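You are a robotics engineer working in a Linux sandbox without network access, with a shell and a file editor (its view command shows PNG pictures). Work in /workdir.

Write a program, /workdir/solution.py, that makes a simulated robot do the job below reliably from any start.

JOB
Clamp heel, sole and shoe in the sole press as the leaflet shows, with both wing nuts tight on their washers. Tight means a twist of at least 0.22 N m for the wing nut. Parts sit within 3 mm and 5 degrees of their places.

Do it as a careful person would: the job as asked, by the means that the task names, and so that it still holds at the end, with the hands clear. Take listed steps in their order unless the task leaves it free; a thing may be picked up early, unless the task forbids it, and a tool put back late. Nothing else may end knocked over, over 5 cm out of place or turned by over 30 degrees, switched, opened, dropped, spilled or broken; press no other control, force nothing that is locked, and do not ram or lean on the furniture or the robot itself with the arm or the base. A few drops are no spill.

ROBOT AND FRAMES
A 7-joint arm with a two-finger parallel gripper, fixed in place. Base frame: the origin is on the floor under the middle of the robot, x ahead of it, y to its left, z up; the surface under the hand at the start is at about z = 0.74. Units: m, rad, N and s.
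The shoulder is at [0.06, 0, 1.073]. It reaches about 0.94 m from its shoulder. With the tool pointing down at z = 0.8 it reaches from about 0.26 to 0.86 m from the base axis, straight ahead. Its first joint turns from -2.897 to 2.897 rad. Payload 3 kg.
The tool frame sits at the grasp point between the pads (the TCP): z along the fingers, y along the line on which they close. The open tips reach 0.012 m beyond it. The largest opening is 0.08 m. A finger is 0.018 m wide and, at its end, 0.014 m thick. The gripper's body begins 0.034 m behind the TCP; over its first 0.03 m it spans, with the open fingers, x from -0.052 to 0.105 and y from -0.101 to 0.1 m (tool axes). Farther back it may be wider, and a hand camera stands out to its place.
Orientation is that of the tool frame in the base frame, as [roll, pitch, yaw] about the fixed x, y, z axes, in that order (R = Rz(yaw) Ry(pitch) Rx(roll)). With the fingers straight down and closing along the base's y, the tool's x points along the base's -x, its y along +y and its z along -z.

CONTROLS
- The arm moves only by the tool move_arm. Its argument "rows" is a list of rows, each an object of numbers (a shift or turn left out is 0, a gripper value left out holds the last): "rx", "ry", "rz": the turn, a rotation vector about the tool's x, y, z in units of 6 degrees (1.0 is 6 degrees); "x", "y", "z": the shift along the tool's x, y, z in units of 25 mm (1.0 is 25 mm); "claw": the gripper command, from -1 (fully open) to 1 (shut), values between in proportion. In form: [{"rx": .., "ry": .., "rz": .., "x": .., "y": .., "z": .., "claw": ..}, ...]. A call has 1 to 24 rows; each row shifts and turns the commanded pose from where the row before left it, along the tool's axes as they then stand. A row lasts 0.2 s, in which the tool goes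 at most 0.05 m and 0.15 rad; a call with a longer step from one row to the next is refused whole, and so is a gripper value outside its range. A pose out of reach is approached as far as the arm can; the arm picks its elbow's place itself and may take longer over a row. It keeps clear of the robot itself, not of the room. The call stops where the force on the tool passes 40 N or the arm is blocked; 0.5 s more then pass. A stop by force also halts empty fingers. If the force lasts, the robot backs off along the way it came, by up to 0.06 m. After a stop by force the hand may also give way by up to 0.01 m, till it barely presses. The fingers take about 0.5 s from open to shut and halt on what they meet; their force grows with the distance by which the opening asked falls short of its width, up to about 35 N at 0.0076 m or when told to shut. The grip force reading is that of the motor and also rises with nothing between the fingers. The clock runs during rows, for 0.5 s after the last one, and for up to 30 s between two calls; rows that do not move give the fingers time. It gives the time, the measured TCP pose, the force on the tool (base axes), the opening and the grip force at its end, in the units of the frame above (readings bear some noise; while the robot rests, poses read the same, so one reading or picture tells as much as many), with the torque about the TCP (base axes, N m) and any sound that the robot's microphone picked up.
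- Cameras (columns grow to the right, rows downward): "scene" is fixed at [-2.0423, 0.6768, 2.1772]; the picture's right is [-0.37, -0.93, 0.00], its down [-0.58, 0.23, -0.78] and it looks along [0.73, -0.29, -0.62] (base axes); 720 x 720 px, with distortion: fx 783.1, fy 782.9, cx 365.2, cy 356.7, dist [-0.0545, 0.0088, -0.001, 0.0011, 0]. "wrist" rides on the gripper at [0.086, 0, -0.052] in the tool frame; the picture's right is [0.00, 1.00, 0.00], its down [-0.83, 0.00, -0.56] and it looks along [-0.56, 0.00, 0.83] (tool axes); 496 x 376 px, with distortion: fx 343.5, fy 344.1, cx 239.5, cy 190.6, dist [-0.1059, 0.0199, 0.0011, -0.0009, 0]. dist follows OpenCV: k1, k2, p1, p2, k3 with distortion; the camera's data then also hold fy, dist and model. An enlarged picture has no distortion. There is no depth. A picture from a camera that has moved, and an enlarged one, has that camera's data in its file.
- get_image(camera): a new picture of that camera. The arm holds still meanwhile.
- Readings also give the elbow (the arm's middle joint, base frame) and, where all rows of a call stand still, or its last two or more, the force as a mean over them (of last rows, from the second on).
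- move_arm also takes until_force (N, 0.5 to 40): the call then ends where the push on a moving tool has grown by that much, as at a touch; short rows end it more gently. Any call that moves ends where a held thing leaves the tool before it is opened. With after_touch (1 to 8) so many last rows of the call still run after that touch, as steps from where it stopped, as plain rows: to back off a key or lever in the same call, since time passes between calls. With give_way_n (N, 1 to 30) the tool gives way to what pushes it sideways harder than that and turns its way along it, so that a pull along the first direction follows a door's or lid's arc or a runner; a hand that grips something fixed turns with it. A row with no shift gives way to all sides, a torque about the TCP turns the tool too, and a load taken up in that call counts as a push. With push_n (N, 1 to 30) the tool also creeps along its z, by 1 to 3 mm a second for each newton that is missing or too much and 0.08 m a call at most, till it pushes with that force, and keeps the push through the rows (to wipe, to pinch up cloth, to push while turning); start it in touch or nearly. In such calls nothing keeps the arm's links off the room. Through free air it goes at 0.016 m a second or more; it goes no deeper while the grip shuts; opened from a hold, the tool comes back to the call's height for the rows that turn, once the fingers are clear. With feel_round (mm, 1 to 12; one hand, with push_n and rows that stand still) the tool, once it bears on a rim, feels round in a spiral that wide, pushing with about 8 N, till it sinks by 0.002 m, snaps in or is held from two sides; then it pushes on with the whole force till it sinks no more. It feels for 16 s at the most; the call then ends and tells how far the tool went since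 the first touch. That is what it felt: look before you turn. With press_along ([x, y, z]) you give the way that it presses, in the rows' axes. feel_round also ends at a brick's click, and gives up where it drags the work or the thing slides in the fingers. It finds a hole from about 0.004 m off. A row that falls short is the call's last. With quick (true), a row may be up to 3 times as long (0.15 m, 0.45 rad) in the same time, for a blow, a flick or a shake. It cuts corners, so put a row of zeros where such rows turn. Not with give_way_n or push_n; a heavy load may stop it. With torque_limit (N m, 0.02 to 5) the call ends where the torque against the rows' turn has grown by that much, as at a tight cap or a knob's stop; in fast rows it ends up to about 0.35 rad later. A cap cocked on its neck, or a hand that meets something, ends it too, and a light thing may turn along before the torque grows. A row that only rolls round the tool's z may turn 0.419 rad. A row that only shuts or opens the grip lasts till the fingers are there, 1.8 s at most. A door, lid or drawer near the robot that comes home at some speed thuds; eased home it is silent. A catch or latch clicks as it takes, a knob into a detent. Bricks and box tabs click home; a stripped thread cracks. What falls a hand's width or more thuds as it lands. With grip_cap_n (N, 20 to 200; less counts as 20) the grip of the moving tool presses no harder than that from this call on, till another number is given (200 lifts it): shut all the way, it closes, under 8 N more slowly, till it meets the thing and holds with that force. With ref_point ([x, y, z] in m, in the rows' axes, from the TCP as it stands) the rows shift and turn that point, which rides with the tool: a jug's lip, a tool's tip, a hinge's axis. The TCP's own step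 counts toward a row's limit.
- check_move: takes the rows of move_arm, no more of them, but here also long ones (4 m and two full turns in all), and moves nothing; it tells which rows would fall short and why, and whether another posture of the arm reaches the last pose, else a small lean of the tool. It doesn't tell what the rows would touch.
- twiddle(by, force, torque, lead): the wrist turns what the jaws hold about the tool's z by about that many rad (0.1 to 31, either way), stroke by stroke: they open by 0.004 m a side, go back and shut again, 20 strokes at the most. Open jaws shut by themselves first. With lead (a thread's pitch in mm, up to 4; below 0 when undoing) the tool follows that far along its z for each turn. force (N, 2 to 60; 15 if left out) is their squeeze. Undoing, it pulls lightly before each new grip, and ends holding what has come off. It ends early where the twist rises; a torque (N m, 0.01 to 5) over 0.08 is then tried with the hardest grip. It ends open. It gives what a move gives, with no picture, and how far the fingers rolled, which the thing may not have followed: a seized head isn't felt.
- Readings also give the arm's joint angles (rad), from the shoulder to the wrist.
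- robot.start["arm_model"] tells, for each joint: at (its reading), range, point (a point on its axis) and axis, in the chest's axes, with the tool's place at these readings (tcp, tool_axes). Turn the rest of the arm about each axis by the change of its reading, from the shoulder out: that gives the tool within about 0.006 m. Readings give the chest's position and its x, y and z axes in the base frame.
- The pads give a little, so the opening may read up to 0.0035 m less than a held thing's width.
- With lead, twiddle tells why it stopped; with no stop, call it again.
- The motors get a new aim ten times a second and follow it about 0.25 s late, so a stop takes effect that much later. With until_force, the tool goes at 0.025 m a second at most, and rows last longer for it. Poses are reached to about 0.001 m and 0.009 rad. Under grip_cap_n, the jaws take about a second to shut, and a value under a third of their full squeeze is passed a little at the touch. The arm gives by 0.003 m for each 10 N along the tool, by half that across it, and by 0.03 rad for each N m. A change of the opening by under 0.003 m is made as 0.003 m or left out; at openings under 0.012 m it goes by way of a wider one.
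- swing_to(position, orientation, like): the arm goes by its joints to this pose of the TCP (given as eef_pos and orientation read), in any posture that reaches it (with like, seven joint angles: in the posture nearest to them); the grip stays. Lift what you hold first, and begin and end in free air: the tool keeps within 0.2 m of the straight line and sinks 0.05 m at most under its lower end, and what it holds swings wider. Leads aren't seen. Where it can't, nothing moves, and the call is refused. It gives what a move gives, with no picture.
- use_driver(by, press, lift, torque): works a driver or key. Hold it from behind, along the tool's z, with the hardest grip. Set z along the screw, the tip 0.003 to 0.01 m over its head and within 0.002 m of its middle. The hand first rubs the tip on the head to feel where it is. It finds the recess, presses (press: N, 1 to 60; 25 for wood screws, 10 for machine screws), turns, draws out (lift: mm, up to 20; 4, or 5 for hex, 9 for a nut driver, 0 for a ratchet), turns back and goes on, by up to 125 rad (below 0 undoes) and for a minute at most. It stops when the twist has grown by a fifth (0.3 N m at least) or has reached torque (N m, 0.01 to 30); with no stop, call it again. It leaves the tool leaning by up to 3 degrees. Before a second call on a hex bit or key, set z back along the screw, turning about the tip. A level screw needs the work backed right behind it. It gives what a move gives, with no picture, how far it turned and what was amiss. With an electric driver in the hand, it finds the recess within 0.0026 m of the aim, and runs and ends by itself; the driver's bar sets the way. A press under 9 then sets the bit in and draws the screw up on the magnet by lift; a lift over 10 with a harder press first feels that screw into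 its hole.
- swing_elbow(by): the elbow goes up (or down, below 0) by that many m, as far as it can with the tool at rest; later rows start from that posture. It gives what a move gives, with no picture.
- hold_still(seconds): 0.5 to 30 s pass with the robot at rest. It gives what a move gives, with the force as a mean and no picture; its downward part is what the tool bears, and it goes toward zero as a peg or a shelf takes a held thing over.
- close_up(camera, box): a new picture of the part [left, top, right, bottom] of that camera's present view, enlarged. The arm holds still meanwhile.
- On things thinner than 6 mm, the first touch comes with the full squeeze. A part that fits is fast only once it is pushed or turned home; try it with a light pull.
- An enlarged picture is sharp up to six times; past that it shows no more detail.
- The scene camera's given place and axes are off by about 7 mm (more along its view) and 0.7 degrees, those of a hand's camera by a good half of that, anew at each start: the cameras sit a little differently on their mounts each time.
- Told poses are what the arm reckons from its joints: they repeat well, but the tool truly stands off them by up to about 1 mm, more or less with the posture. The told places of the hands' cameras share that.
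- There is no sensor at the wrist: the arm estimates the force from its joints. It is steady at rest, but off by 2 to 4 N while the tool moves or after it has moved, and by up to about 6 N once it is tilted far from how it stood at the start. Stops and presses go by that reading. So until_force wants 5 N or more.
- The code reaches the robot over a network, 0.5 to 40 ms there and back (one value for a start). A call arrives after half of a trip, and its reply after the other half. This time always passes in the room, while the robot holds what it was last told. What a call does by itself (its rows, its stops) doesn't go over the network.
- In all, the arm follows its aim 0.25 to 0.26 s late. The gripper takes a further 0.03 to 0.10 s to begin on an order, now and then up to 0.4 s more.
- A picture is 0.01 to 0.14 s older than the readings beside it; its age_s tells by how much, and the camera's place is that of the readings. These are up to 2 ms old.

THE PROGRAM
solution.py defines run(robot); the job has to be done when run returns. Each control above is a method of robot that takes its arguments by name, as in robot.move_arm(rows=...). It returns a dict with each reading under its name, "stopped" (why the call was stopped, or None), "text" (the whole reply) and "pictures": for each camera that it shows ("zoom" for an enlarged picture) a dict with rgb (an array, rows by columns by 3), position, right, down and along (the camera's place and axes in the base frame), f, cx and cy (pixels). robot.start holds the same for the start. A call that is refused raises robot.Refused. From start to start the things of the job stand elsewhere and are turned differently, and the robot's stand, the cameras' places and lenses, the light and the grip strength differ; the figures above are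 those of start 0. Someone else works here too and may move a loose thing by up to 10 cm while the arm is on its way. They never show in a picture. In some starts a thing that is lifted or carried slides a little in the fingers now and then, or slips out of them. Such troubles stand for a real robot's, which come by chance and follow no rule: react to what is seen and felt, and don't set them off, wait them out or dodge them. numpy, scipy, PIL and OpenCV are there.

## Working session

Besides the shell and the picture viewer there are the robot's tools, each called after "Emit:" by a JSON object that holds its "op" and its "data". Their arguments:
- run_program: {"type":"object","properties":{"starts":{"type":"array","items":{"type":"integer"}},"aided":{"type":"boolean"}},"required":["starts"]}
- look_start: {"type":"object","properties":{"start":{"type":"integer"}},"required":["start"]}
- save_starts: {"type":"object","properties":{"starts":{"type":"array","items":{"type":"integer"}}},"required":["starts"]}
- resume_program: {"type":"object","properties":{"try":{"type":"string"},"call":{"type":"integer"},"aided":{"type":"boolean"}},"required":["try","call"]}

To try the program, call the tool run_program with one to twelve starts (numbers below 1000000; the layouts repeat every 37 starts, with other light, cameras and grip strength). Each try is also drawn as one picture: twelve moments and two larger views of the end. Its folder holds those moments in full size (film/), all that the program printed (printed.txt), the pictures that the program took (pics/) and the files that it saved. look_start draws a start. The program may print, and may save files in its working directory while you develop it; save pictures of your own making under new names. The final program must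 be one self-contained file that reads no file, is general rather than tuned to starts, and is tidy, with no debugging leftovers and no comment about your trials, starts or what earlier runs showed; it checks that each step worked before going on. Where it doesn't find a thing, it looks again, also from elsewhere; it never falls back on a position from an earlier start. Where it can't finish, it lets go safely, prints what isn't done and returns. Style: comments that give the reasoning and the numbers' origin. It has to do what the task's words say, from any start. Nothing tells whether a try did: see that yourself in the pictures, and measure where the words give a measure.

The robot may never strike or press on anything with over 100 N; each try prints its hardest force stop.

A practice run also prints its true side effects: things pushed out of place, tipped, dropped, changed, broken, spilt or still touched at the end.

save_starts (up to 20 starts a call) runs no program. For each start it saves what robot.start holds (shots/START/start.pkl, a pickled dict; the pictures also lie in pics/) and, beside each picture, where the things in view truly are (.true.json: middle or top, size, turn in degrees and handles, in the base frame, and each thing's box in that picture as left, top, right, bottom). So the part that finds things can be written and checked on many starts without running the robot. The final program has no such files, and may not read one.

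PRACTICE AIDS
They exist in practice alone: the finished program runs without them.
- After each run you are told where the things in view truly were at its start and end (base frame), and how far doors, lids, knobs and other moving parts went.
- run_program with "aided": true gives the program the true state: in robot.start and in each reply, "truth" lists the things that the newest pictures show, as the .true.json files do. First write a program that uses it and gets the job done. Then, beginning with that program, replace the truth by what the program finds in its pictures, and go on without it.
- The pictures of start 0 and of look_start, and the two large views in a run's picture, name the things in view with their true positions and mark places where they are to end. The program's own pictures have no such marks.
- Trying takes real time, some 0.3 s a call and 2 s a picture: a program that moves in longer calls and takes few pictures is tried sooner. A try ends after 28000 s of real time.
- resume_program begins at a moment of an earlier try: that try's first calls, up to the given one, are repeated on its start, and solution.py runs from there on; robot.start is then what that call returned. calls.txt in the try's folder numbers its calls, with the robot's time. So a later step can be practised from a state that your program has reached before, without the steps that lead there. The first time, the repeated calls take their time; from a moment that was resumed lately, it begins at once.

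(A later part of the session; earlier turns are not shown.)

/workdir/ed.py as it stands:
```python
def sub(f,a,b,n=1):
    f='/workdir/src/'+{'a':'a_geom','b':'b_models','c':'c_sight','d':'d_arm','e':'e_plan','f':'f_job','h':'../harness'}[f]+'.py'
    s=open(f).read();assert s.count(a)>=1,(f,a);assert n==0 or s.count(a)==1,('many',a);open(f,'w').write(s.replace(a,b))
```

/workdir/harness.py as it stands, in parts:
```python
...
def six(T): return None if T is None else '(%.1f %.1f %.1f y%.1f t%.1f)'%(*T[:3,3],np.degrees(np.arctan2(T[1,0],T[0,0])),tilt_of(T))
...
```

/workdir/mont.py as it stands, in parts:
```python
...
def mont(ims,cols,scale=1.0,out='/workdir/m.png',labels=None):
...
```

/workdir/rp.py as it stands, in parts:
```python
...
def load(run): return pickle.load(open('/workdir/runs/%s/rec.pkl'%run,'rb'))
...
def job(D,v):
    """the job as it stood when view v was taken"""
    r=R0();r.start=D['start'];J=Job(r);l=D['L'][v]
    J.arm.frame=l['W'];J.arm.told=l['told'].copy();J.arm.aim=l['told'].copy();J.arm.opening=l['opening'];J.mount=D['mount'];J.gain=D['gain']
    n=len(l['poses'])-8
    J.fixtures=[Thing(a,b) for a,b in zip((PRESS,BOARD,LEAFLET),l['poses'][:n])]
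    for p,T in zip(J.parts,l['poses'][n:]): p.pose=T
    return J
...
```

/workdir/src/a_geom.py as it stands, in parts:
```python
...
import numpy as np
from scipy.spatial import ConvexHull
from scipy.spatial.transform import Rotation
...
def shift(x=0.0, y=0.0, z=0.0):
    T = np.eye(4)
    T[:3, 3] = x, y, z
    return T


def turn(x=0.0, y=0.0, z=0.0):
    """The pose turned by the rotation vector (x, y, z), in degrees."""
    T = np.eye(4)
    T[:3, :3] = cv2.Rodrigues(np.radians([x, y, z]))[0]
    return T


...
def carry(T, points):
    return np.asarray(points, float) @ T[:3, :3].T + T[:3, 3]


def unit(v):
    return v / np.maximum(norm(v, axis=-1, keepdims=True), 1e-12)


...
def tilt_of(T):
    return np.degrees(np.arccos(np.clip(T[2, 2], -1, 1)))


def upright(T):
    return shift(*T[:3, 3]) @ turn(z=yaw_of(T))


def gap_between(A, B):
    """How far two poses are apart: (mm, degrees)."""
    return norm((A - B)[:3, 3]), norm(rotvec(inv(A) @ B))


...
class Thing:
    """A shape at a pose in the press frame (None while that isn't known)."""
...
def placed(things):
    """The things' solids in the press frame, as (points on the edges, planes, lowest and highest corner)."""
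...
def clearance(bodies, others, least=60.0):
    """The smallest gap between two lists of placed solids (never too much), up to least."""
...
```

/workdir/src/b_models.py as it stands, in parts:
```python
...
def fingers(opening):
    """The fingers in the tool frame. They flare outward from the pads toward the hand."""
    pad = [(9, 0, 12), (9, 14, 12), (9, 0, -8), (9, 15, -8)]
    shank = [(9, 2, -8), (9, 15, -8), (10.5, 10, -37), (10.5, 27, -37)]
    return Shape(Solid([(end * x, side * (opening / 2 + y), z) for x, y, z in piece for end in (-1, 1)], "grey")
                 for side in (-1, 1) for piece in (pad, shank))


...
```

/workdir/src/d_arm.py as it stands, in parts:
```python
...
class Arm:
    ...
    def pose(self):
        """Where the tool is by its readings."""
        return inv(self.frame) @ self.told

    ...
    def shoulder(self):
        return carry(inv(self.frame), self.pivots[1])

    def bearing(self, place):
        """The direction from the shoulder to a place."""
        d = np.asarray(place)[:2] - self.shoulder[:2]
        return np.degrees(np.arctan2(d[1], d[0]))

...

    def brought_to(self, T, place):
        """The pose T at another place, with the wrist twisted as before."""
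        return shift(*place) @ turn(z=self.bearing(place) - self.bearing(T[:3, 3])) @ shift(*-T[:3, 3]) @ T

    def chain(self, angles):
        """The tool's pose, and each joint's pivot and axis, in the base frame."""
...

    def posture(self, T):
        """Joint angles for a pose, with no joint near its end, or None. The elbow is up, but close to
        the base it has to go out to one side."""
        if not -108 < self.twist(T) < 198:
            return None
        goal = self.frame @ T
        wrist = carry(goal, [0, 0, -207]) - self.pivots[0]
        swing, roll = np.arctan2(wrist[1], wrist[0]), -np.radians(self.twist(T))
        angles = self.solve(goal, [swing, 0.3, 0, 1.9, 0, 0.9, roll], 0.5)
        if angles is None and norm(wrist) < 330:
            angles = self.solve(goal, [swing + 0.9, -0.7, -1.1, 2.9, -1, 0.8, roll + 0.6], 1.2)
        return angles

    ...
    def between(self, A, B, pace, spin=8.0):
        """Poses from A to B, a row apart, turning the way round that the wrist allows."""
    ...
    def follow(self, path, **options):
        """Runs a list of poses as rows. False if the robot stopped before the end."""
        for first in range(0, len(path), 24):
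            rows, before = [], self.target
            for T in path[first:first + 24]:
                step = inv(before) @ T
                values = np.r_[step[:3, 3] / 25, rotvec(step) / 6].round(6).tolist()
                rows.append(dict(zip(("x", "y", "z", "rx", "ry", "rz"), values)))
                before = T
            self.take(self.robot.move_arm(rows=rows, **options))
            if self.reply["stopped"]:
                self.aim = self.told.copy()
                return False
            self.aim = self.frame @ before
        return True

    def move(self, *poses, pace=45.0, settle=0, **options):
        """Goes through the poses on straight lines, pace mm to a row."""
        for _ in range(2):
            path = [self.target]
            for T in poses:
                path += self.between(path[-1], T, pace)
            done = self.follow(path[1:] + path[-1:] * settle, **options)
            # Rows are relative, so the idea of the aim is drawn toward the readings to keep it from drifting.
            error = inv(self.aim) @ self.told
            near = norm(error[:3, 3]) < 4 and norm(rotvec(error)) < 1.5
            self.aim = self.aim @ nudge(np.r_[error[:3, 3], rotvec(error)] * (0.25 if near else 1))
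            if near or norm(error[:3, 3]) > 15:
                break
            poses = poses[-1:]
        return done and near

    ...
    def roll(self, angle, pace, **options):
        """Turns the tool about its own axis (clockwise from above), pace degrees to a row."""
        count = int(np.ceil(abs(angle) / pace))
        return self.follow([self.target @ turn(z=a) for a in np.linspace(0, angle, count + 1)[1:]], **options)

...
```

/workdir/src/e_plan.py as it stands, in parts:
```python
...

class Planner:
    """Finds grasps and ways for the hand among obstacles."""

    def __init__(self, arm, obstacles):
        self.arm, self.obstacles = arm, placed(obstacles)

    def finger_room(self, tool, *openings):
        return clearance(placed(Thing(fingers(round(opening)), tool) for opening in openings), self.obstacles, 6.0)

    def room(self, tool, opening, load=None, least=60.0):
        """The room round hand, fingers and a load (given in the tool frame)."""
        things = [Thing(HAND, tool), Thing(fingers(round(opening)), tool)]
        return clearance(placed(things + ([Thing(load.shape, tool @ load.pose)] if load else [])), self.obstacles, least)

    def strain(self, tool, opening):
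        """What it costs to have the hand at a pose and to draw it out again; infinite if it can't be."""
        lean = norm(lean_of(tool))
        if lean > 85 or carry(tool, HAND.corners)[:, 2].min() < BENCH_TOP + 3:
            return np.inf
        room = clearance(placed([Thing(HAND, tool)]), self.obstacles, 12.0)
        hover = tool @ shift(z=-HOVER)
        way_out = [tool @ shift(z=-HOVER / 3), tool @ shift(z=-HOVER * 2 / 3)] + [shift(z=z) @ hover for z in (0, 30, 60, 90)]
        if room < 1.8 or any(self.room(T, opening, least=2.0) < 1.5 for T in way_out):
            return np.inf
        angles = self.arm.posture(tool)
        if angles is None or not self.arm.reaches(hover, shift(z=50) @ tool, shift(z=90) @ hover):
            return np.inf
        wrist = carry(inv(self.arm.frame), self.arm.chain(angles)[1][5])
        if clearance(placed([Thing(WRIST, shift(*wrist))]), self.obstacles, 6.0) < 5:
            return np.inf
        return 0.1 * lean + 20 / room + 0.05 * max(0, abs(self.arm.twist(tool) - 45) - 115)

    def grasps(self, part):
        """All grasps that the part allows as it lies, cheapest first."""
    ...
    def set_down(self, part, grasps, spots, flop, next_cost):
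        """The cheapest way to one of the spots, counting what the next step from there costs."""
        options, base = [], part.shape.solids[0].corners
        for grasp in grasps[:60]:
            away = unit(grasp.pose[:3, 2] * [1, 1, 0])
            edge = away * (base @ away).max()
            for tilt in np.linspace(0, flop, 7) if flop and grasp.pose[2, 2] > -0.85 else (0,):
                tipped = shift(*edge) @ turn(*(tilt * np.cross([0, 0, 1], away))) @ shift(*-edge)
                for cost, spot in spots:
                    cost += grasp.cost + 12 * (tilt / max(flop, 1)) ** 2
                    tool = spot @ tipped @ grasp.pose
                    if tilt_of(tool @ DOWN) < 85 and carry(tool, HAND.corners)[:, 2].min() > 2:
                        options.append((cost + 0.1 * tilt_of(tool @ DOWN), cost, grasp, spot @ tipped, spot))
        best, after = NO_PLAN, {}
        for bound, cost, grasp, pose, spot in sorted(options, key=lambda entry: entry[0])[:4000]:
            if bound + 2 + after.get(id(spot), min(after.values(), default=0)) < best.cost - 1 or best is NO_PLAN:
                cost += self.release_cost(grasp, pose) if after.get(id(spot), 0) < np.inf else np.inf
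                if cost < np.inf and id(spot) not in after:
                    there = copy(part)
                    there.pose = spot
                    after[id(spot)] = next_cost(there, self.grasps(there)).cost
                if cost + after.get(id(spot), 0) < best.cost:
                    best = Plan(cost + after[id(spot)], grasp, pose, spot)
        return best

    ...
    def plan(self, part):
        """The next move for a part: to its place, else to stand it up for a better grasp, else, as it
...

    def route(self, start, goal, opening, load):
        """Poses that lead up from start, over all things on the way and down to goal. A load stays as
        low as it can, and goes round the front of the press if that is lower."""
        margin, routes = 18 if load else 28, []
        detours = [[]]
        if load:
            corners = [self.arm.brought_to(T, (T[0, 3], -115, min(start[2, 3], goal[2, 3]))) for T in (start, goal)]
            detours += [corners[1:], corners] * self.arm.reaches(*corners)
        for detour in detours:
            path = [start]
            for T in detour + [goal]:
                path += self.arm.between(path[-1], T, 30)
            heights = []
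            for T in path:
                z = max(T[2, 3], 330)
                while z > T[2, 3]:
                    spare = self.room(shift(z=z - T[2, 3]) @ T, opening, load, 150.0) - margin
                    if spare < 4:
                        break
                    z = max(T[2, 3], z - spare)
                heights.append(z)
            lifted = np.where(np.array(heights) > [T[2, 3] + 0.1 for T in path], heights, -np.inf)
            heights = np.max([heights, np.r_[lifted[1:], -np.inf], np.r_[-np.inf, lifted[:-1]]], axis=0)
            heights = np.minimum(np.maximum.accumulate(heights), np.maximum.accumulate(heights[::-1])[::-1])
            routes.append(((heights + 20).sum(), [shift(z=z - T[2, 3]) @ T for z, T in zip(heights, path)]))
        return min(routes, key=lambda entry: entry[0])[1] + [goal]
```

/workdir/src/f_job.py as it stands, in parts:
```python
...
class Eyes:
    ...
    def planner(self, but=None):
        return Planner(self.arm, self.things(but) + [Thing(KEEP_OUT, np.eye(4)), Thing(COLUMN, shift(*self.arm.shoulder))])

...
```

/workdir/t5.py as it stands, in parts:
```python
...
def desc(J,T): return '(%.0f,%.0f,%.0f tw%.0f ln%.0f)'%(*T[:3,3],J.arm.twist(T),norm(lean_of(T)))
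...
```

```bash
cd /workdir && for r in runs/017_* runs/018_*; do echo == $r $(tail -1 $r/log.txt | cut -c1-80); grep -v "refit\|LOCATE" $r/log.txt | grep -B2 -A5 "left the tool" | grep -E "picked|travel failed|inspect|down" | cut -c1-150; done
```

```text
== runs/017_start17 #672 1129s v124 NOT DONE the hand was stopped on its way
#140 253s v41 inspect shoe True 0.79 (-231.4 -121.0 0.5 y-85.9 t0.0) truth-[ 1.7 -0.7  0.8] y-86 t0
#169 313s v49 inspect shoe True 0.79 (-230.6 -113.2 0.5 y-87.0 t0.0) truth-[ 1.6 -0.7  0.8] y-87 t0
#181 331s v50   picked [ 0.3  1.2 -0. ] [-229.3  -77.4   75.1] h93.3 F[ 0.2 -1.3 -5.7] M-0.03 o44.6 q3 0.4
== runs/017_start2 #719 1177s v125 NOT DONE the hand was stopped on its way
#307 529s v81 inspect wing nut at the toe True 0.81 (252.3 -93.1 0.0 y3.6 t0.0) truth-[-0.2 -0.8 -0.5] y-177 t0
#335 581s v89 inspect wing nut at the toe True 0.82 (251.9 -92.5 -0.1 y1.2 t0.0) truth-[ 0.2 -0.  -0.4] y-179 t0
#347 603s v90   picked [ 0.1 -0.  -0. ] [251.4 -92.8  51.8] h1.3 F[-0.9 -0.1 -1.1] M-0.14 o16.0 q3 -0.4
== runs/017_start28 #85 157s v41 NOT DONE the heel could not be fitted
== runs/017_start4 #101 196s v47 NOT DONE the bar could not be fitted
== runs/018_start1 #735 1276s v134 DONE
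#358 655s v94   picked [-0.2 -0.  -0. ] [ 184.6 -232.    46.9] h91.5 F[-1.1 -0.2  0.8] M0.02 o16.2 q3 0.2
#359 658s v94   travel failed (37.3 -26.1 22.2 y-28.0 t11.2) [ 287.  -175.5   39.5] h26.7 F[-0.6  1.3  0.2] M-0.09 o0.0 q3 0.3 [-1.141, 0.393, 0.274, 
#359 658s v94   down (288.5 -171.4 24.8 y21.6 t20.8) [ 287.  -175.5   39.5] h26.7 F[-0.6  1.3  0.2] M-0.09 o0.0 q3 0.3
#378 692s v101 inspect wing nut at the heel True 0.86 (254.6 -162.8 12.9 y-150.6 t118.7) truth-[-0.5 -0.2 -0.2] y30 t118
#421 796s v107   picked [-0.  -0.3 -0. ] [ 311.9 -118.3   42. ] h120.0 F[-1.2 -1.6 -0.4] M-0.18 o40.5 q3 0.1
#422 798s v107   travel failed (-36.1 263.8 203.7 y165.5 t18.5) [ 303.9 -115.   108.7] h124.2 F[-2.2  0.4  0. ] M0.05 o0.0 q3 0.1 [-0.597, 0.443, 0.13
#422 798s v107   down (313.0 -129.5 106.4 y-147.4 t118.7) [ 303.9 -115.   108.7] h124.2 F[-2.2  0.4  0. ] M0.05 o0.0 q3 0.1
#438 829s v114 inspect wing nut at the heel True 0.79 (317.4 -126.2 -0.3 y27.3 t0.0) truth-[-0.2  0.   0.1] y27 t0
== runs/018_start12 #500 1135s v149 NOT DONE the wing nut at the heel could not be fitted
== runs/018_start13 #121 273s v48 NOT DONE the bar was not found
== runs/018_start24 #681 1149s v120 DONE
#146 273s v38   picked [-0.2 -0.2 -0. ] [-369.6  -75.6   53. ] h-89.8 F[ 1.4  0.3 -1.8] M-0.13 o53.1 q3 0.3
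#147 274s v38   travel failed (-324.6 72.7 -25.3 y-82.5 t0.2) [-339.6  -68.2   99.2] h-97.5 F[ 2.  -0.2 -2. ] M0.05 o0.0 q3 0.3 [1.037, 0.658, 0.284, 
#147 274s v38   down (-333.1 -53.9 91.8 y82.5 t0.2) [-339.6  -68.2   99.2] h-97.5 F[ 2.  -0.2 -2. ] M0.05 o0.0 q3 0.3
#165 317s v45 inspect sole True 0.91 (-360.4 -57.5 8.2 y87.9 t0.0) truth-[ 0.3 -0.  -0.2] y88 t0
== runs/018_start26 #104 227s v39 NOT DONE the bar was not found
== runs/018_start28 #652 1079s v119 DONE
#334 592s v87   picked [-0.   0.1 -0. ] [ 261.9 -168.8   51.2] h130.9 F[1.  0.9 0. ] M-0.03 o15.9 q3 0.2
#335 594s v87   travel failed (-10.3 312.7 75.8 y90.0 t0.3) [ 139.6 -137.3  115.8] h167.3 F[ 0.7 -1.4  0.7] M0.01 o0.0 q3 0.4 [-0.037, 0.372, 0.429, 2
#335 594s v87   down (139.6 -137.4 101.0 y167.3 t0.3) [ 139.6 -137.3  115.8] h167.3 F[ 0.7 -1.4  0.7] M0.01 o0.0 q3 0.4
#351 624s v94 inspect wing nut at the heel True 0.78 (180.7 -147.9 -0.1 y126.5 t0.0) truth-[-0.4 -0.2 -0. ] y-53 t0
== runs/018_start3 #321 645s v100 NOT DONE the bar was not found
== runs/018_start30 #733 1214s v120 DONE
== runs/018_start4 #322 664s v111 NOT DONE the bar could not be fitted
== runs/018_start7 #262 466s v79 NOT DONE the washer at the heel was not found
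#179 328s v48   picked [-0.1 -0.2 -0. ] [344.8 -48.5  54.1] h77.3 F[-0.3 -0.6 -0.7] M0.01 o24.0 q3 -0.1
#180 331s v48   travel failed (-7.1 -49.6 36.1 y-6.6 t0.1) [230.9  20.4 150.3] h57.2 F[-0.9 -1.   0.1] M-0.04 o0.0 q3 -0.1 [0.588, 0.813, -0.101, 1.29
#180 331s v48   down (230.9 20.4 140.7 y-122.8 t0.1) [230.9  20.4 150.3] h57.2 F[-0.9 -1.   0.1] M-0.04 o0.0 q3 -0.1
#197 365s v55 inspect washer at the toe True 0.81 (345.1 10.9 8.0 y-122.8 t0.0) truth-[-0.   0.2 -0.2] y0 t0
```

```bash
cd /workdir && cp -r src old/src_v2 && cat > e1.py <<'EOF'
from ed import sub
sub('a','from scipy.spatial import ConvexHull','from scipy.sparse import coo_matrix\nfrom scipy.sparse.csgraph import dijkstra\nfrom scipy.spatial import ConvexHull')
sub('d','''    def brought_to(self, T, place):
        """The pose T at another place, with the wrist twisted as before."""
        return shift(*place) @ turn(z=self.bearing(place) - self.bearing(T[:3, 3])) @ shift(*-T[:3, 3]) @ T

''','')
sub('d','''    def posture(self, T):''','''    def forearm(self, angles):
        _, pivots, axes = self.chain(angles)
        T = shift(*pivots[5])
        T[:3, :3] = np.c_[-axes[4], np.cross(axes[4], axes[5]), axes[5]]
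        return inv(self.frame) @ T

    def posture(self, T):''')
sub('d','''            if self.reply["stopped"]:
                self.aim = self.told.copy()
                return False
            self.aim = self.frame @ before
''','''            self.aim = self.frame @ before
            off, askew = gap_between(self.aim, self.told)
            if self.reply["stopped"] or off > 12 or askew > 8:
                self.aim = self.told.copy()
                return False
''')
sub('d','False if the robot stopped before the end.','False if the robot stopped or fell short before the end.')
sub('d','''            if near or norm(error[:3, 3]) > 15:
''','''            if near:
''')
sub('e','''        angles = self.arm.posture(tool)
        if angles is None or not self.arm.reaches(hover, shift(z=50) @ tool, shift(z=90) @ hover):
            return np.inf
        wrist = carry(inv(self.arm.frame), self.arm.chain(angles)[1][5])
        if clearance(placed([Thing(WRIST, shift(*wrist))]), self.obstacles, 6.0) < 5:
            return np.inf
''','''        if not self.arm_fits(tool) or not self.arm.reaches(hover, shift(z=50) @ tool, shift(z=90) @ hover):
            return np.inf
''')
sub('e','''    def strain(self, tool, opening):''','''    def arm_fits(self, tool):
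        angles = self.arm.posture(tool)
        return angles is not None and clearance(placed([Thing(FOREARM, self.arm.forearm(angles))]), self.obstacles, 16.0) > 15

    def strain(self, tool, opening):''')
s=open('src/e_plan.py').read()
i=s.index('    def route(self')
s=s[:i]+'''    def relief(self, margin):
        """How high the things stand over the bench, in cells, with a margin all round."""
        tops = np.full(GRID.shape[:2], BENCH_TOP, np.float32)
        for _, planes, low, high in self.obstacles:
            if high[2] < 300:   # the hand never has to pass over anything taller
                patch = tuple(slice(*np.searchsorted(line, (a - CELL, b + CELL)))
                              for line, a, b in zip((GRID[:, 0, 0], GRID[0, :, 1]), low, high))
                roof = planes[planes[:, 2] > -0.01]
                top = ((0.7 * CELL - GRID[patch] @ roof[:, :2].T - roof[:, 3]) / np.maximum(roof[:, 2], 1e-3)).min(2)
                tops[patch] = np.maximum(tops[patch], np.minimum(top, high[2]))
        width = 2 * round(margin / CELL) + 1
        return cv2.dilate(tops, cv2.getStructuringElement(cv2.MORPH_ELLIPSE, (width, width))) + margin

    def low_way(self, start, goal, outline):
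        """Poses between start and goal along which a load can stay low and off the bench's front edge,
        so that it comes to no harm if it slips. The search is over turn, bearing and reach."""
        hub = shift(*self.arm.shoulder[:2])
        turns = [start] + self.arm.between(start, goal, np.inf, 20)
        turns = [turn(z=-self.arm.bearing(T[:3, 3])) @ shift(*-T[:3, 3]) @ T for T in turns]
        ends = np.array([(self.arm.bearing(T[:3, 3]), norm((T - hub)[:2, 3])) for T in (start, goal)]).T
        bearings = np.arange(ends[0].min() - 14, ends[0].max() + 14, 2)
        reaches = np.arange(min(*ends[1], 340), max(*ends[1], 660) + 8, 16)
        places = np.array([hub @ turn(z=bearing) for bearing in bearings])[:, None] @ np.array([shift(r) for r in reaches])
        poses = places @ np.array(turns)[:, None, None]
        relief = self.relief(24)
        heights = np.array([height_over(relief, layer, outline) for layer in poses])
        risk = (1 + (heights - heights.min()) / 20) * (1 + np.maximum(0, -140 - poses[..., 1, 3]) / 30)
        number = np.arange(risk.size).reshape(risk.shape)
        links = []
        for step in ((1, 0, 0), (0, 1, 0), (0, 0, 1), (0, 1, 1), (0, 1, -1), (1, 1, 0), (1, -1, 0)):
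            other = np.roll(np.pad(number, 1, constant_values=-1), step, (0, 1, 2))[1:-1, 1:-1, 1:-1]
            a, b = number[other >= 0], other[other >= 0]
            links.append(((risk.flat[a] + risk.flat[b]) * (16 * norm(step) + abs(heights.flat[a] - heights.flat[b])), a, b))
        costs, a, b = map(np.concatenate, zip(*links))
        first, last = (number[i, abs(bearings - ends[0, i]).argmin(), abs(reaches - ends[1, i]).argmin()] for i in (0, -1))
        onward = dijkstra(coo_matrix((costs, (a, b)), (risk.size,) * 2), False, last, True)[1]
        way = [first]
        while way[-1] != last:
            way.append(onward[way[-1]])
        return [shift(z=min(start[2, 3], goal[2, 3])) @ T for T in poses.reshape(-1, 4, 4)[way[3:-2:3]]]

    def route(self, start, goal, opening, load):
        """Poses that lead up from start, over all things on the way and down to goal."""
        riders = [Thing(HAND, np.eye(4)), Thing(fingers(round(opening)), np.eye(4))] + [load] * bool(load)
        outline = np.hstack([body[0] for body in placed(riders)])
        outline = outline[:, np.unique(outline // [[14], [14], [6], [1]], axis=1, return_index=True)[1]]
        path = [start]
        for T in (self.low_way(start, goal, outline[:, outline[2] > -70]) if load else []) + [goal]:
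            path += self.arm.between(path[-1], T, 30)
        own = np.array(path)[:, 2, 3]
        needed = own + height_over(self.relief(16 if load else 24), np.array(path), outline)
        heights = np.max([own, needed, np.r_[needed[1:], 0], np.r_[0, needed[:-1]]], axis=0)
        heights = np.minimum(np.maximum.accumulate(heights), np.maximum.accumulate(heights[::-1])[::-1])
        return [shift(z=rise) @ T for rise, T in zip(heights - own, path)] + [goal]
'''
s=s.replace('''class Planner:''','''CELL = 8
GRID = np.moveaxis(np.mgrid[-720:721:CELL, -400:441:CELL], 0, -1)


def height_over(relief, poses, outline):
    """How far each of the poses has to rise for an outline that rides on it to clear the relief."""
    points = np.moveaxis(poses[..., :3, :] @ outline, -2, -1)
    cells = np.clip((points[..., :2] - GRID[0, 0]) / CELL + 0.5, 0, np.array(relief.shape) - 1).astype(int)
    return (relief[cells[..., 0], cells[..., 1]] - points[..., 2]).max(-1)


class Planner:''')
open('src/e_plan.py','w').write(s)
sub('e','''            away = unit(grasp.pose[:3, 2] * [1, 1, 0])
''','''            away = unit(grasp.pose[:3, 2] * (part.spins, 1, 0))   # the bar can only rock about its long edge
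''')
EOF
python e1.py; cat t5.py | head -30; cat dv.py mont.py | head -50
```

```text
from dv import *
from f_job import *
import os
cal=pickle.load(open('cals2.pkl','rb'));I=np.eye(4)
class R: pass
def scene(D):
    W,m,g=cal[D['s']];r=R();r.start=D['start'];J=Hands(r);J.arm.frame=W;J.fixtures=[Thing(PRESS,I),Thing(BOARD,I)]
    f='/tmp/scene%d.pkl'%D['s']
    if not os.path.exists(f):
        top=mk(D,'top',W,m,g);lv=top+mk(D,'search',W,m,g)[1:]
        for v in lv: v.expect(J.things())
        a,L=best_of(LEAFLET,[fit(LEAFLET,shift(x,250,-9),lv,STANDING,70) for x in (-100,0,100)],lv);print('leaflet',a,six(L))
        for p,n,tag,k in zip(J.parts,'block sole shoe bar washer washer nut nut'.split(),'block top shoe bar top top nut nut'.split(),(0,0,0,0,0,1,0,1)):
            vs=mk(D,tag,W,m,g);vs=vs[2*k:2*k+2] if n=='nut' else vs
            for v in vs: v.expect(J.things())
            c=truth(D,n)[k][0];h=p.shape.size/2+15
            p.pose=shift(*c[:2],8) if n=='washer' else recognise(p.shape,p.rests,vs,c-h,c+h)[1]
            if tilt_of(p.pose)<4 or n=='sole': p.pose=upright(p.pose)
            if n in('sole','shoe'): p.pose[2,3]=8*(n=='sole')
        pickle.dump((L,[p.pose for p in J.parts]),open(f,'wb'))
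    L,P=pickle.load(open(f,'rb'));J.fixtures.append(Thing(LEAFLET,L))
    for p,T in zip(J.parts,P): p.pose=T
    return J
def desc(J,T): return '(%.0f,%.0f,%.0f tw%.0f ln%.0f)'%(*T[:3,3],J.arm.twist(T),norm(lean_of(T)))
if __name__=='__main__':
  for D in surveys([int(a) for a in sys.argv[1:]]):
    J=scene(D);print('START',D['s'])
    for p,up in [(J.parts[3],1)]+[(p,0) for p in J.parts]:
        for k in range(3):
            if up and tilt_of(p.pose)<30: break
import sys,pickle,glob,time
sys.path.insert(0,'/workdir/src')
from c_sight import *
from d_arm import CAMERA
from mont import mont
np.set_printoptions(precision=2,suppress=True,linewidth=170)
def surveys(only=None):
    for f in sorted(glob.glob('runs/00[89]*/rec.pkl'),key=lambda f:int(f.split('start')[1].split('/')[0])):
        s=int(f.split('start')[1].split('/')[0])
        if only and s not in only: continue
        D=pickle.load(open(f,'rb'));D['s']=s
        r=inv(D['W'])[:3,3]; r2=np.round((r[:2]-[-10,-542])/50)*50+[-10,-542]
        D['W']=D['W']@shift(*(r[:2]-r2),-0.3)
        yield D
def truth(D,name):
    return [(carry(inv(D['W']),np.multiply(t['centre'],1000)),wrap(t['yaw']-yaw_of(D['W'])),t['tilt']) for t in D['things'] if t['name'].endswith(name)]
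PAL=dict(wood=(110,110,110),tan=(0,140,255),brass=(255,0,255),yellow=(0,255,255),brown=(30,50,110),red=(0,0,255),green=(0,170,0),grey=(255,200,160))
def classes(v): return np.ascontiguousarray(sum(v.share[k][...,None]*np.array(c) for k,c in PAL.items()).astype(np.uint8)[::-1,::-1])
def draw(v,items,sc=1):
    im=cv2.resize(np.clip(v.image[:,:,::-1],0,255).astype(np.uint8),None,fx=sc,fy=sc)
    for sh,T in items:
        P,o,f,w=v.match(sh,T,2,False)
        for u,k in zip(v.project(P)[0],(abs(f)<0.7)&(w>0)): cv2.circle(im,tuple(np.round(((u+0.5)*sc-0.5)*16).astype(int)),8,(0,255,0) if k else (255,0,255),-1,cv2.LINE_AA,4)
    return np.ascontiguousarray(im[::-1,::-1])
def six(T): return np.r_[T[:3,3],rotvec(T)]
def mk(D,tag,W,mount,gain): return [View(l['pic'],inv(W)@l['told'],mount,l.get('opening',80),gain) for l in D['L'] if l['tag']==tag]
import sys,cv2,numpy as np
def mont(ims,cols,scale=1.0,out='/workdir/m.png',labels=None):
    ims=[cv2.imread(i) if isinstance(i,str) else i for i in ims]
    h=max(i.shape[0] for i in ims);w=max(i.shape[1] for i in ims)
    rows=(len(ims)+cols-1)//cols
    M=np.zeros((rows*h,cols*w,3),np.uint8)
    for k,i in enumerate(ims):
        if i.ndim==2: i=cv2.cvtColor(i,cv2.COLOR_GRAY2BGR)
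        M[k//cols*h:k//cols*h+i.shape[0],k%cols*w:k%cols*w+i.shape[1]]=i
        if labels: cv2.putText(M,str(labels[k]),(k%cols*w+4,k//cols*h+int(16/min(scale,1))),0,0.5/min(scale,1),(0,255,255),1 if scale>0.7 else 2)
    cv2.imwrite(out,cv2.resize(M,None,fx=scale,fy=scale,interpolation=cv2.INTER_AREA if scale<1 else cv2.INTER_CUBIC))
if __name__=='__main__':
    f=sys.argv[3:]
    mont(f,int(sys.argv[1]),float(sys.argv[2]),labels=[x.split('/')[-1][:-4] for x in f])
```

```bash
cd /workdir && export OMP_NUM_THREADS=1 OPENBLAS_NUM_THREADS=1 && cat > d7.py <<'EOF'
from rp import *
from t5 import desc
import os
def scene(r):
    D=load(r);I=[i for i,l in enumerate(D['L']) if l['tag']=='survey'][:4];J=job(D,I[-1]+1)
    for p in J.parts:
        if p.pose is not None and tilt_of(p.pose)<6:
            p.pose=upright(p.pose);p.pose[2,3]=min((-9,0,8,56),key=lambda z:abs(z-p.pose[2,3]))
    return J
if __name__=='__main__':
  ims=[]
  for r in sys.argv[1:]:
    J=scene(r);print(r)
    R=J.planner().relief(0.1);im=cv2.resize(cv2.cvtColor(np.clip(R.T*1.6+40,0,255).astype(np.uint8),cv2.COLOR_GRAY2BGR),None,fx=6,fy=6,interpolation=0)
    px=lambda T:tuple(((T[:2,3]-GRID[0,0])/CELL*6+3).astype(int).tolist())
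    for p,up in [(J.parts[3],1)]+[(p,0) for p in J.parts]:
        for k in range(3):
            if p.pose is None or up and tilt_of(p.pose)<30: break
            pl=J.planner(p);plan=pl.plan(p);d=plan.rest is None
            if not plan.grasp: print('  NOPLAN',p.name,six(p.pose));break
            g,T=plan[1:3];a=shift(z=20)@p.pose@g.pose;b=shift(z=(p.drop_in if d else 12)+8)@T@g.pose
            t=time.time();ld=Thing(p.shape,inv(g.pose));path=pl.route(a,b,g.width,ld);t=time.time()-t
            fine=[a]
            for X in path: fine+=J.arm.between(fine[-1],X,31)
            print('  ',p.name[:6],'direct' if d else 'detour t%.0f'%tilt_of(T),desc(J,a),desc(J,b),'%.2fs'%t,'rows',len(fine),'room %.0f'%min(pl.room(X,g.width,ld) for X in fine[2:-2]),'unreach',sum(not J.arm.reaches(X) for X in fine),[int(carry(X@ld.pose,p.shape.corners)[:,2].min()) for X in fine[::3]])
            for A,B in zip(fine,fine[1:]): z=carry(B@ld.pose,p.shape.corners)[:,2].min();cv2.line(im,px(A),px(B),(0,int(np.clip(400-3*z,0,255)),int(np.clip(3*z-60,0,255))),2)
            p.pose=T if d else plan.rest
            if d: break
        if not up: p.pose=p.goal
    ims.append(np.ascontiguousarray(im[::-1]))
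  mont(ims,2,0.7)
EOF
python d7.py 018_start1 018_start24 018_start28 018_start7
```

```text
018_start1
   heel detour t0 (260,10,43 tw119 ln0) (250,-90,35 tw33 ln0) 0.05s rows 18 room 18 unreach 0 [28, 28, 28, 28, 28, 54]
   heel direct (255,-89,35 tw124 ln0) (-82,1,80 tw81 ln0) 0.05s rows 35 room 16 unreach 0 [20, 37, 72, 90, 104, 102, 102, 102, 102, 102, 102, 83]
   sole direct (-369,-74,36 tw139 ln10) (-14,4,74 tw89 ln10) 0.12s rows 29 room 16 unreach 0 [28, 41, 41, 63, 64, 62, 62, 68, 70, 66]
   shoe direct (-255,-96,58 tw147 ln0) (-35,3,104 tw87 ln0) 0.13s rows 28 room 16 unreach 0 [20, 20, 20, 24, 31, 90, 90, 66, 66, 66]
   bar direct (-28,-200,88 tw-84 ln20) (4,0,172 tw92 ln20) 0.11s rows 42 room 16 unreach 0 [26, 72, 68, 61, 56, 53, 52, 52, 55, 60, 67, 79, 112, 112]
   washer direct (345,10,37 tw34 ln0) (150,0,169 tw-30 ln0) 0.03s rows 19 room 16 unreach 0 [28, 28, 51, 105, 128, 163, 159]
   washer direct (346,-49,38 tw12 ln7) (-150,0,169 tw0 ln0) 0.05s rows 31 room 16 unreach 0 [27, 28, 28, 61, 99, 101, 102, 102, 144, 163, 159]
   wing n direct (332,-107,35 tw118 ln0) (150,0,175 tw160 ln0) 0.04s rows 19 room 13 unreach 0 [20, 21, 41, 102, 148, 158, 159]
   wing n detour t4 (184,-222,47 tw39 ln1) (348,-150,45 tw-43 ln37) 0.05s rows 25 room 16 unreach 0 [11, 16, 16, 16, 16, 16, 16, 18, 20]
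   wing n direct (330,-150,35 tw-44 ln0) (-150,0,175 tw160 ln0) 0.14s rows 61 room 13 unreach 0 [20, 20, 20, 20, 20, 20, 20, 20, 20, 20, 21, 70, 70, 70, 78, 94, 100, 100, 142, 158, 159]
018_start24
   bar detour t32 (-4,-100,39 tw98 ln10) (9,-175,94 tw-81 ln59) 0.08s rows 38 room 16 unreach 0 [19, 69, 57, 72, 72, 67, 59, 65, 49, 38, 52, 69, 43]
   heel detour t0 (224,18,42 tw138 ln5) (234,-89,35 tw-66 ln10) 0.08s rows 34 room 15 unreach 0 [20, 22, 24, 24, 24, 43, 28, 29, 31, 34, 36, 20]
   heel direct (235,-89,35 tw114 ln0) (-82,1,80 tw84 ln0) 0.04s rows 21 room 16 unreach 0 [20, 54, 112, 112, 102, 102, 102]
   sole direct (-370,-74,36 tw148 ln10) (-14,4,74 tw90 ln10) 0.07s rows 28 room 16 unreach 0 [28, 60, 85, 107, 154, 159, 166, 160, 137, 66]
   shoe direct (-256,-96,58 tw157 ln0) (-35,3,104 tw88 ln0) 0.10s rows 31 room 16 unreach 0 [20, 20, 35, 85, 161, 137, 90, 90, 90, 66, 66]
   bar direct (5,-170,88 tw93 ln0) (5,0,172 tw92 ln0) 0.03s rows 15 room 16 unreach 0 [27, 27, 79, 112, 112]
   washer direct (345,-49,37 tw42 ln0) (150,0,169 tw-30 ln0) 0.04s rows 23 room 16 unreach 0 [28, 28, 29, 29, 80, 151, 163, 163]
   washer direct (345,10,37 tw15 ln0) (-150,-0,169 tw0 ln0) 0.05s rows 29 room 16 unreach 0 [28, 37, 71, 105, 105, 105, 105, 151, 163, 163]
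   wing n direct (379,-140,35 tw98 ln0) (150,-0,175 tw160 ln0) 0.04s rows 23 room 13 unreach 0 [20, 20, 20, 44, 102, 129, 158, 159]
   wing n direct (237,-154,35 tw135 ln0) (-150,0,175 tw160 ln0) 0.06s rows 25 room 13 unreach 0 [20, 44, 69, 87, 100, 145, 148, 158, 159]
018_start28
   heel detour t0 (260,10,43 tw116 ln0) (310,-170,35 tw38 ln0) 0.06s rows 20 room 15 unreach 0 [28, 28, 28, 28, 28, 35, 35]
   heel direct (315,-169,35 tw129 ln0) (-82,1,80 tw89 ln0) 0.04s rows 33 room 16 unreach 0 [20, 38, 38, 87, 112, 112, 102, 102, 102, 102, 102]
   sole direct (-371,-75,38 tw152 ln0) (-15,4,77 tw95 ln0) 0.08s rows 26 room 16 unreach 0 [28, 75, 86, 136, 162, 162, 161, 161, 90]
   shoe direct (-257,-96,58 tw161 ln0) (-35,3,104 tw93 ln0) 0.09s rows 25 room 16 unreach 0 [20, 20, 29, 65, 65, 90, 90, 66, 66]
   bar direct (5,-169,88 tw98 ln0) (5,0,172 tw96 ln0) 0.03s rows 15 room 16 unreach 0 [27, 27, 79, 112, 112]
   washer direct (345,-49,37 tw22 ln0) (150,0,169 tw-30 ln0) 0.03s rows 19 room 16 unreach 0 [28, 28, 28, 97, 151, 163, 159]
   washer direct (345,11,37 tw21 ln0) (-150,0,169 tw-30 ln0) 0.04s rows 40 room 16 unreach 0 [28, 27, 49, 101, 105, 105, 105, 105, 105, 106, 128, 151, 163, 159]
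   wing n direct (379,-150,35 tw14 ln0) (150,0,175 tw160 ln0) 0.07s rows 34 room 13 unreach 0 [20, 20, 20, 21, 21, 21, 21, 68, 121, 158, 158, 159]
   wing n direct (252,-112,35 tw61 ln0) (-150,0,175 tw160 ln0) 0.06s rows 38 room 13 unreach 0 [20, 20, 20, 20, 41, 41, 69, 71, 87, 117, 145, 158, 159]
018_start7
   heel direct (243,14,43 tw-96 ln0) (-82,1,80 tw81 ln0) 0.09s rows 40 room 16 unreach 0 [28, 100, 100, 112, 112, 102, 102, 102, 102, 102, 102, 102, 102, 64]
   sole direct (-370,-75,37 tw147 ln0) (-15,4,75 tw86 ln0) 0.09s rows 26 room 16 unreach 0 [28, 80, 88, 161, 161, 164, 161, 161, 90]
   shoe direct (-256,-96,58 tw154 ln0) (-35,3,104 tw84 ln0) 0.12s rows 26 room 16 unreach 0 [20, 20, 35, 35, 72, 90, 90, 66, 66]
   bar direct (145,-151,88 tw-77 ln0) (5,-0,172 tw88 ln0) 0.11s rows 37 room 16 unreach 0 [27, 27, 27, 83, 112, 112, 112, 112, 112, 112, 112, 112, 110]
   washer direct (344,-50,38 tw11 ln10) (150,-0,169 tw-30 ln0) 0.04s rows 19 room 16 unreach 0 [26, 29, 49, 109, 163, 163, 159]
   washer direct (345,11,37 tw16 ln0) (-150,0,169 tw-0 ln0) 0.05s rows 27 room 16 unreach 0 [28, 47, 76, 105, 105, 105, 109, 151, 163]
   wing n detour t10 (-12,-240,24 tw185 ln9) (3,-2,167 tw55 ln70) 0.06s rows 41 room 15 unreach 2 [9, 20, 22, 27, 31, 44, 59, 68, 95, 129, 148, 149, 201, 181]
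   wing n direct (0,0,168 tw-18 ln0) (150,0,175 tw160 ln0) 0.06s rows 25 room 13 unreach 0 [152, 152, 152, 152, 152, 152, 154, 158, 159]
  NOPLAN wing nut at the heel (344.1 93.4 0.0 y170.8 t0.0)
```

View /workdir/m.png

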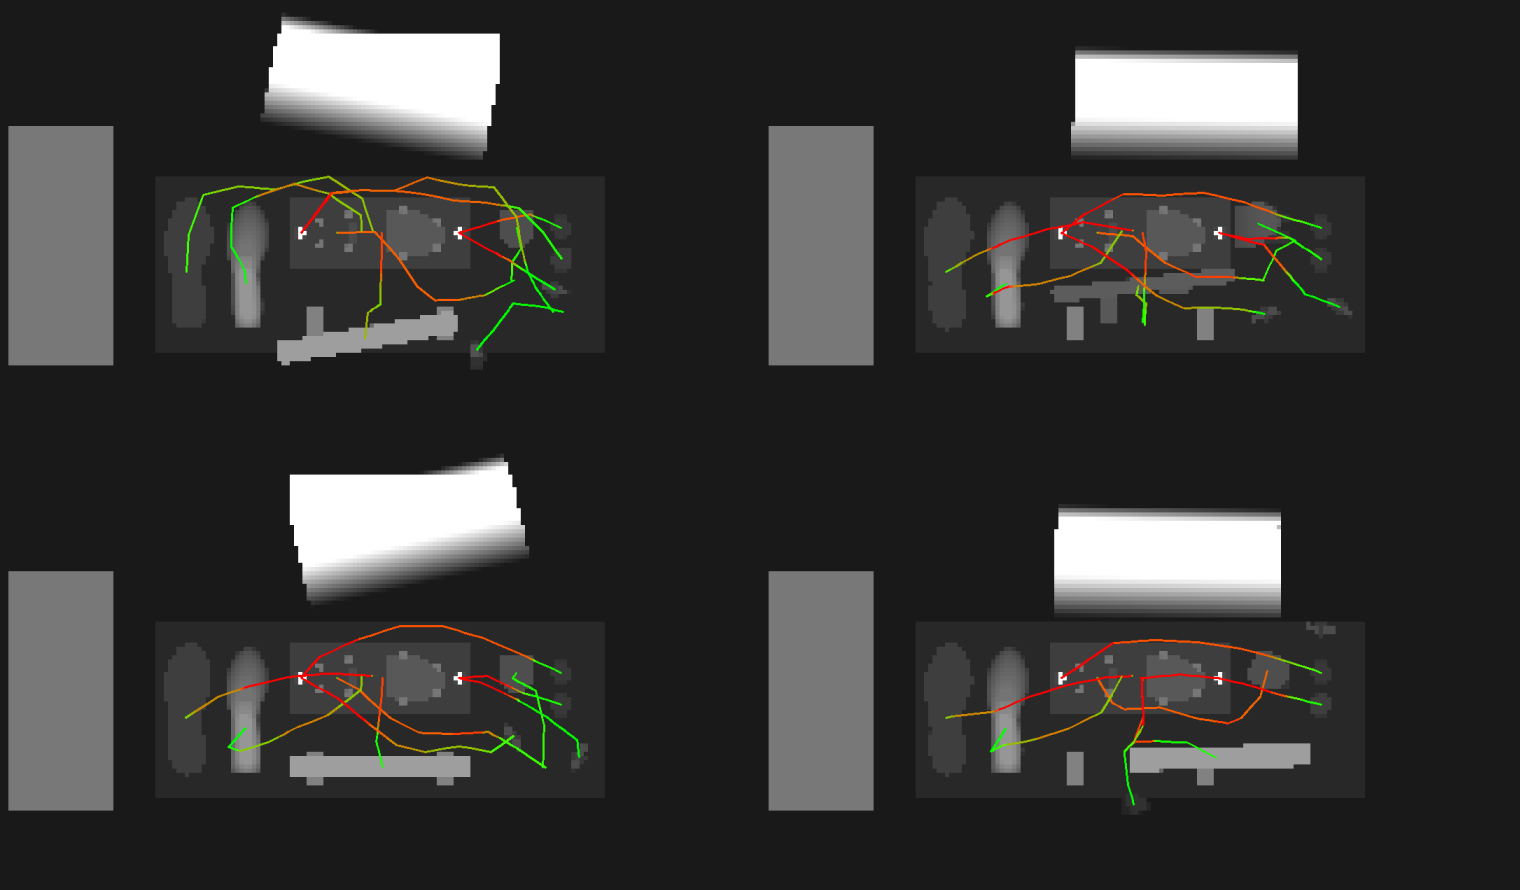

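```bash
cd /workdir && export OMP_NUM_THREADS=1 OPENBLAS_NUM_THREADS=1 && cat > e1.py <<'EOF'
from ed import sub
sub('e','''(1 + np.maximum(0, -140 - poses[..., 1, 3]) / 30)''','''np.maximum(1, abs(poses[..., 1, 3] + 65) / 30 - 1.5)''')
sub('e','''can stay low and off the bench's front edge,
        so that it comes to no harm if it slips. The search is over turn, bearing and reach."""''','''can stay low, and away from the leaflet and the
        bench's edge, so that it comes to no harm if it slips. The search is over turn, bearing and reach."""''')
EOF
python e1.py; cat > t7.py <<'EOF'
from d7 import *
J=scene('018_start7');print(J.arm.shoulder,six(J.fixtures[2].pose))
for p in J.parts[:7]: p.pose=p.goal
p=J.parts[7];print(six(p.pose),norm((p.middle-J.arm.shoulder)[:2]));why(J,p,0,(0,-20,20,40,-40));why(J,p,1,(0,-20,20,40,-40));print(len(J.planner(p).grasps(p)))
EOF
python t7.py; grep leaflet runs/018_start*/log.txt | cut -c1-170
```

```text
[  33.65 -699.63  323.9 ] (52.0 221.1 1.6 y-1.2 t0.0)
(344.1 93.4 0.0 y170.8 t0.0) 851.6501544491091
here 0 0 tw102 [0, 0, 0] f3.0 hand34.5 self25.7 out[21, 41, 60] straininf
goal 0 0 tw-104 [1, 1, 1] f4.5 hand46.3 self25.7 out[19, 56, 60] strain3.4
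here 0 -20 tw102 [0, 0, 0] f0.2 hand27.6 self20.0 out[17, 44, 60] straininf
goal 0 -20 tw-104 [1, 1, 1] f4.5 hand40.8 self20.0 out[17, 50, 60] strain5.4
here 0 20 tw102 [0, 0, 0] f0.2 hand9.4 self20.0 out[6, 3, 24] straininf
goal 0 20 tw-104 [1, 1, 1] f4.5 hand40.8 self20.0 out[17, 50, 60] strain5.4
here 0 40 tw101 [0, 0, 0] f-1.8 hand-22.3 self17.3 out[-26, -25, 8] straininf
goal 0 40 tw-104 [1, 1, 1] f4.5 hand22.8 self17.3 out[16, 48, 60] strain7.4
here 0 -40 tw102 [0, 0, 0] f-1.8 hand-2.4 self17.3 out[11, 31, 31] straininf
goal 0 -40 tw-105 [0, 0, 0] f4.5 hand37.4 self17.3 out[16, 48, 60] straininf
here 180 0 tw-77 [0, 0, 0] f3.0 hand17.1 self25.7 out[21, 36, 60] straininf
goal 180 0 tw75 [1, 1, 1] f4.5 hand46.3 self25.7 out[19, 56, 60] strain1.7
here 180 -20 tw-77 [0, 0, 0] f0.2 hand6.0 self20.0 out[6, 3, 24] straininf
goal 180 -20 tw75 [1, 1, 1] f4.5 hand37.6 self20.0 out[17, 50, 60] strain3.7
here 180 20 tw-77 [0, 0, 0] f0.2 hand33.2 self20.0 out[17, 44, 60] straininf
goal 180 20 tw75 [1, 1, 1] f4.5 hand40.8 self20.0 out[17, 50, 60] strain3.7
here 180 40 tw-77 [0, 0, 0] f-1.8 hand12.8 self17.3 out[12, 31, 31] straininf
goal 180 40 tw74 [1, 1, 0] f4.5 hand37.4 self17.3 out[16, 48, 60] straininf
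here 180 -40 tw-78 [0, 0, 0] f-1.8 hand-22.3 self17.3 out[-26, -25, 8] straininf
goal 180 -40 tw75 [1, 1, 1] f4.5 hand-1.4 self17.3 out[12, 41, 60] straininf
here 0 0 tw192 [0, 0, 0] f6.0 hand22.5 self30.2 out[25, 44, 58] straininf
goal 0 0 tw-14 [1, 1, 1] f6.0 hand50.8 self30.2 out[23, 60, 60] strain1.7
here 0 -20 tw192 [0, 0, 0] f4.8 hand-4.1 self24.6 out[-2, 3, 41] straininf
goal 0 -20 tw-14 [1, 1, 1] f6.0 hand43.7 self24.6 out[23, 55, 60] strain3.7
here 0 20 tw192 [1, 1, 1] f4.8 hand32.1 self24.6 out[22, 49, 60] straininf
goal 0 20 tw-14 [1, 0, 0] f6.0 hand43.7 self24.6 out[23, 55, 60] straininf
here 0 40 tw192 [1, 1, 1] f3.4 hand10.0 self27.1 out[17, 37, 54] straininf
goal 0 40 tw-14 [0, 0, 0] f6.0 hand41.9 self27.1 out[22, 53, 60] straininf
here 0 -40 tw192 [0, 0, 0] f3.4 hand-9.3 self27.1 out[-8, -6, 3] straininf
goal 0 -40 tw-14 [1, 1, 1] f6.0 hand42.6 self27.1 out[22, 53, 60] strain5.7
here 180 0 tw12 [0, 0, 0] f6.0 hand22.5 self30.2 out[25, 44, 58] straininf
goal 180 0 tw165 [1, 1, 1] f6.0 hand50.8 self30.2 out[23, 60, 60] strain1.9
here 180 -20 tw12 [1, 1, 1] f4.8 hand24.3 self24.6 out[22, 49, 60] straininf
goal 180 -20 tw165 [1, 0, 0] f6.0 hand43.7 self24.6 out[23, 55, 60] straininf
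here 180 20 tw12 [0, 0, 0] f4.8 hand-4.1 self24.6 out[-2, 3, 41] straininf
goal 180 20 tw165 [1, 1, 1] f6.0 hand43.7 self24.6 out[23, 55, 60] strain3.9
here 180 40 tw12 [0, 0, 0] f3.4 hand-9.3 self27.1 out[-8, -6, 3] straininf
goal 180 40 tw165 [1, 1, 1] f6.0 hand41.9 self27.1 out[22, 53, 60] strain5.9
here 180 -40 tw12 [1, 1, 1] f3.4 hand-4.3 self27.1 out[0, 28, 54] straininf
goal 180 -40 tw165 [0, 0, 0] f6.0 hand42.6 self27.1 out[22, 46, 60] straininf
0
runs/018_start1/log.txt:#21 38s v9 leaflet (3.6 276.7 0.1 y-10.7 t0.0) []
runs/018_start12/log.txt:#17 32s v7 leaflet (103.9 253.3 0.3 y-6.1 t0.0) [(array([100.5, 255.8, 123.9]), -6)]
runs/018_start13/log.txt:#17 32s v7 leaflet (89.4 268.7 0.7 y6.0 t0.0) [(array([ 87.3, 270. , 124.1]), 6)]
runs/018_start24/log.txt:#21 38s v9 leaflet (87.6 245.5 1.1 y-1.1 t0.0) [(array([ 83.9, 247.7, 123.9]), -1)]
runs/018_start26/log.txt:#17 32s v7 leaflet (58.1 265.5 -9.5 y8.4 t0.0) [(array([ 58.4, 262.5, 123.9]), 9)]
runs/018_start28/log.txt:#17 32s v7 leaflet (53.8 281.7 -8.5 y12.6 t0.0) [(array([ 53.6, 279. , 123.9]), 13)]
runs/018_start3/log.txt:#24 41s v9 leaflet (40.9 255.1 -2.2 y5.3 t0.0) [(array([ 43.3, 255.9, 124. ]), 5)]
runs/018_start30/log.txt:#19 32s v8 leaflet (-5.2 288.2 -0.0 y-1.5 t0.0) []
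runs/018_start4/log.txt:#19 33s v8 leaflet (-0.1 242.4 -9.8 y-0.1 t0.0) [(array([  0.8, 240.6, 124.2]), 0)]
runs/018_start7/log.txt:#19 34s v8 leaflet (52.0 221.1 1.6 y-1.2 t0.0) [(array([ 90.8, 221.8, 123.9]), -1)]
```

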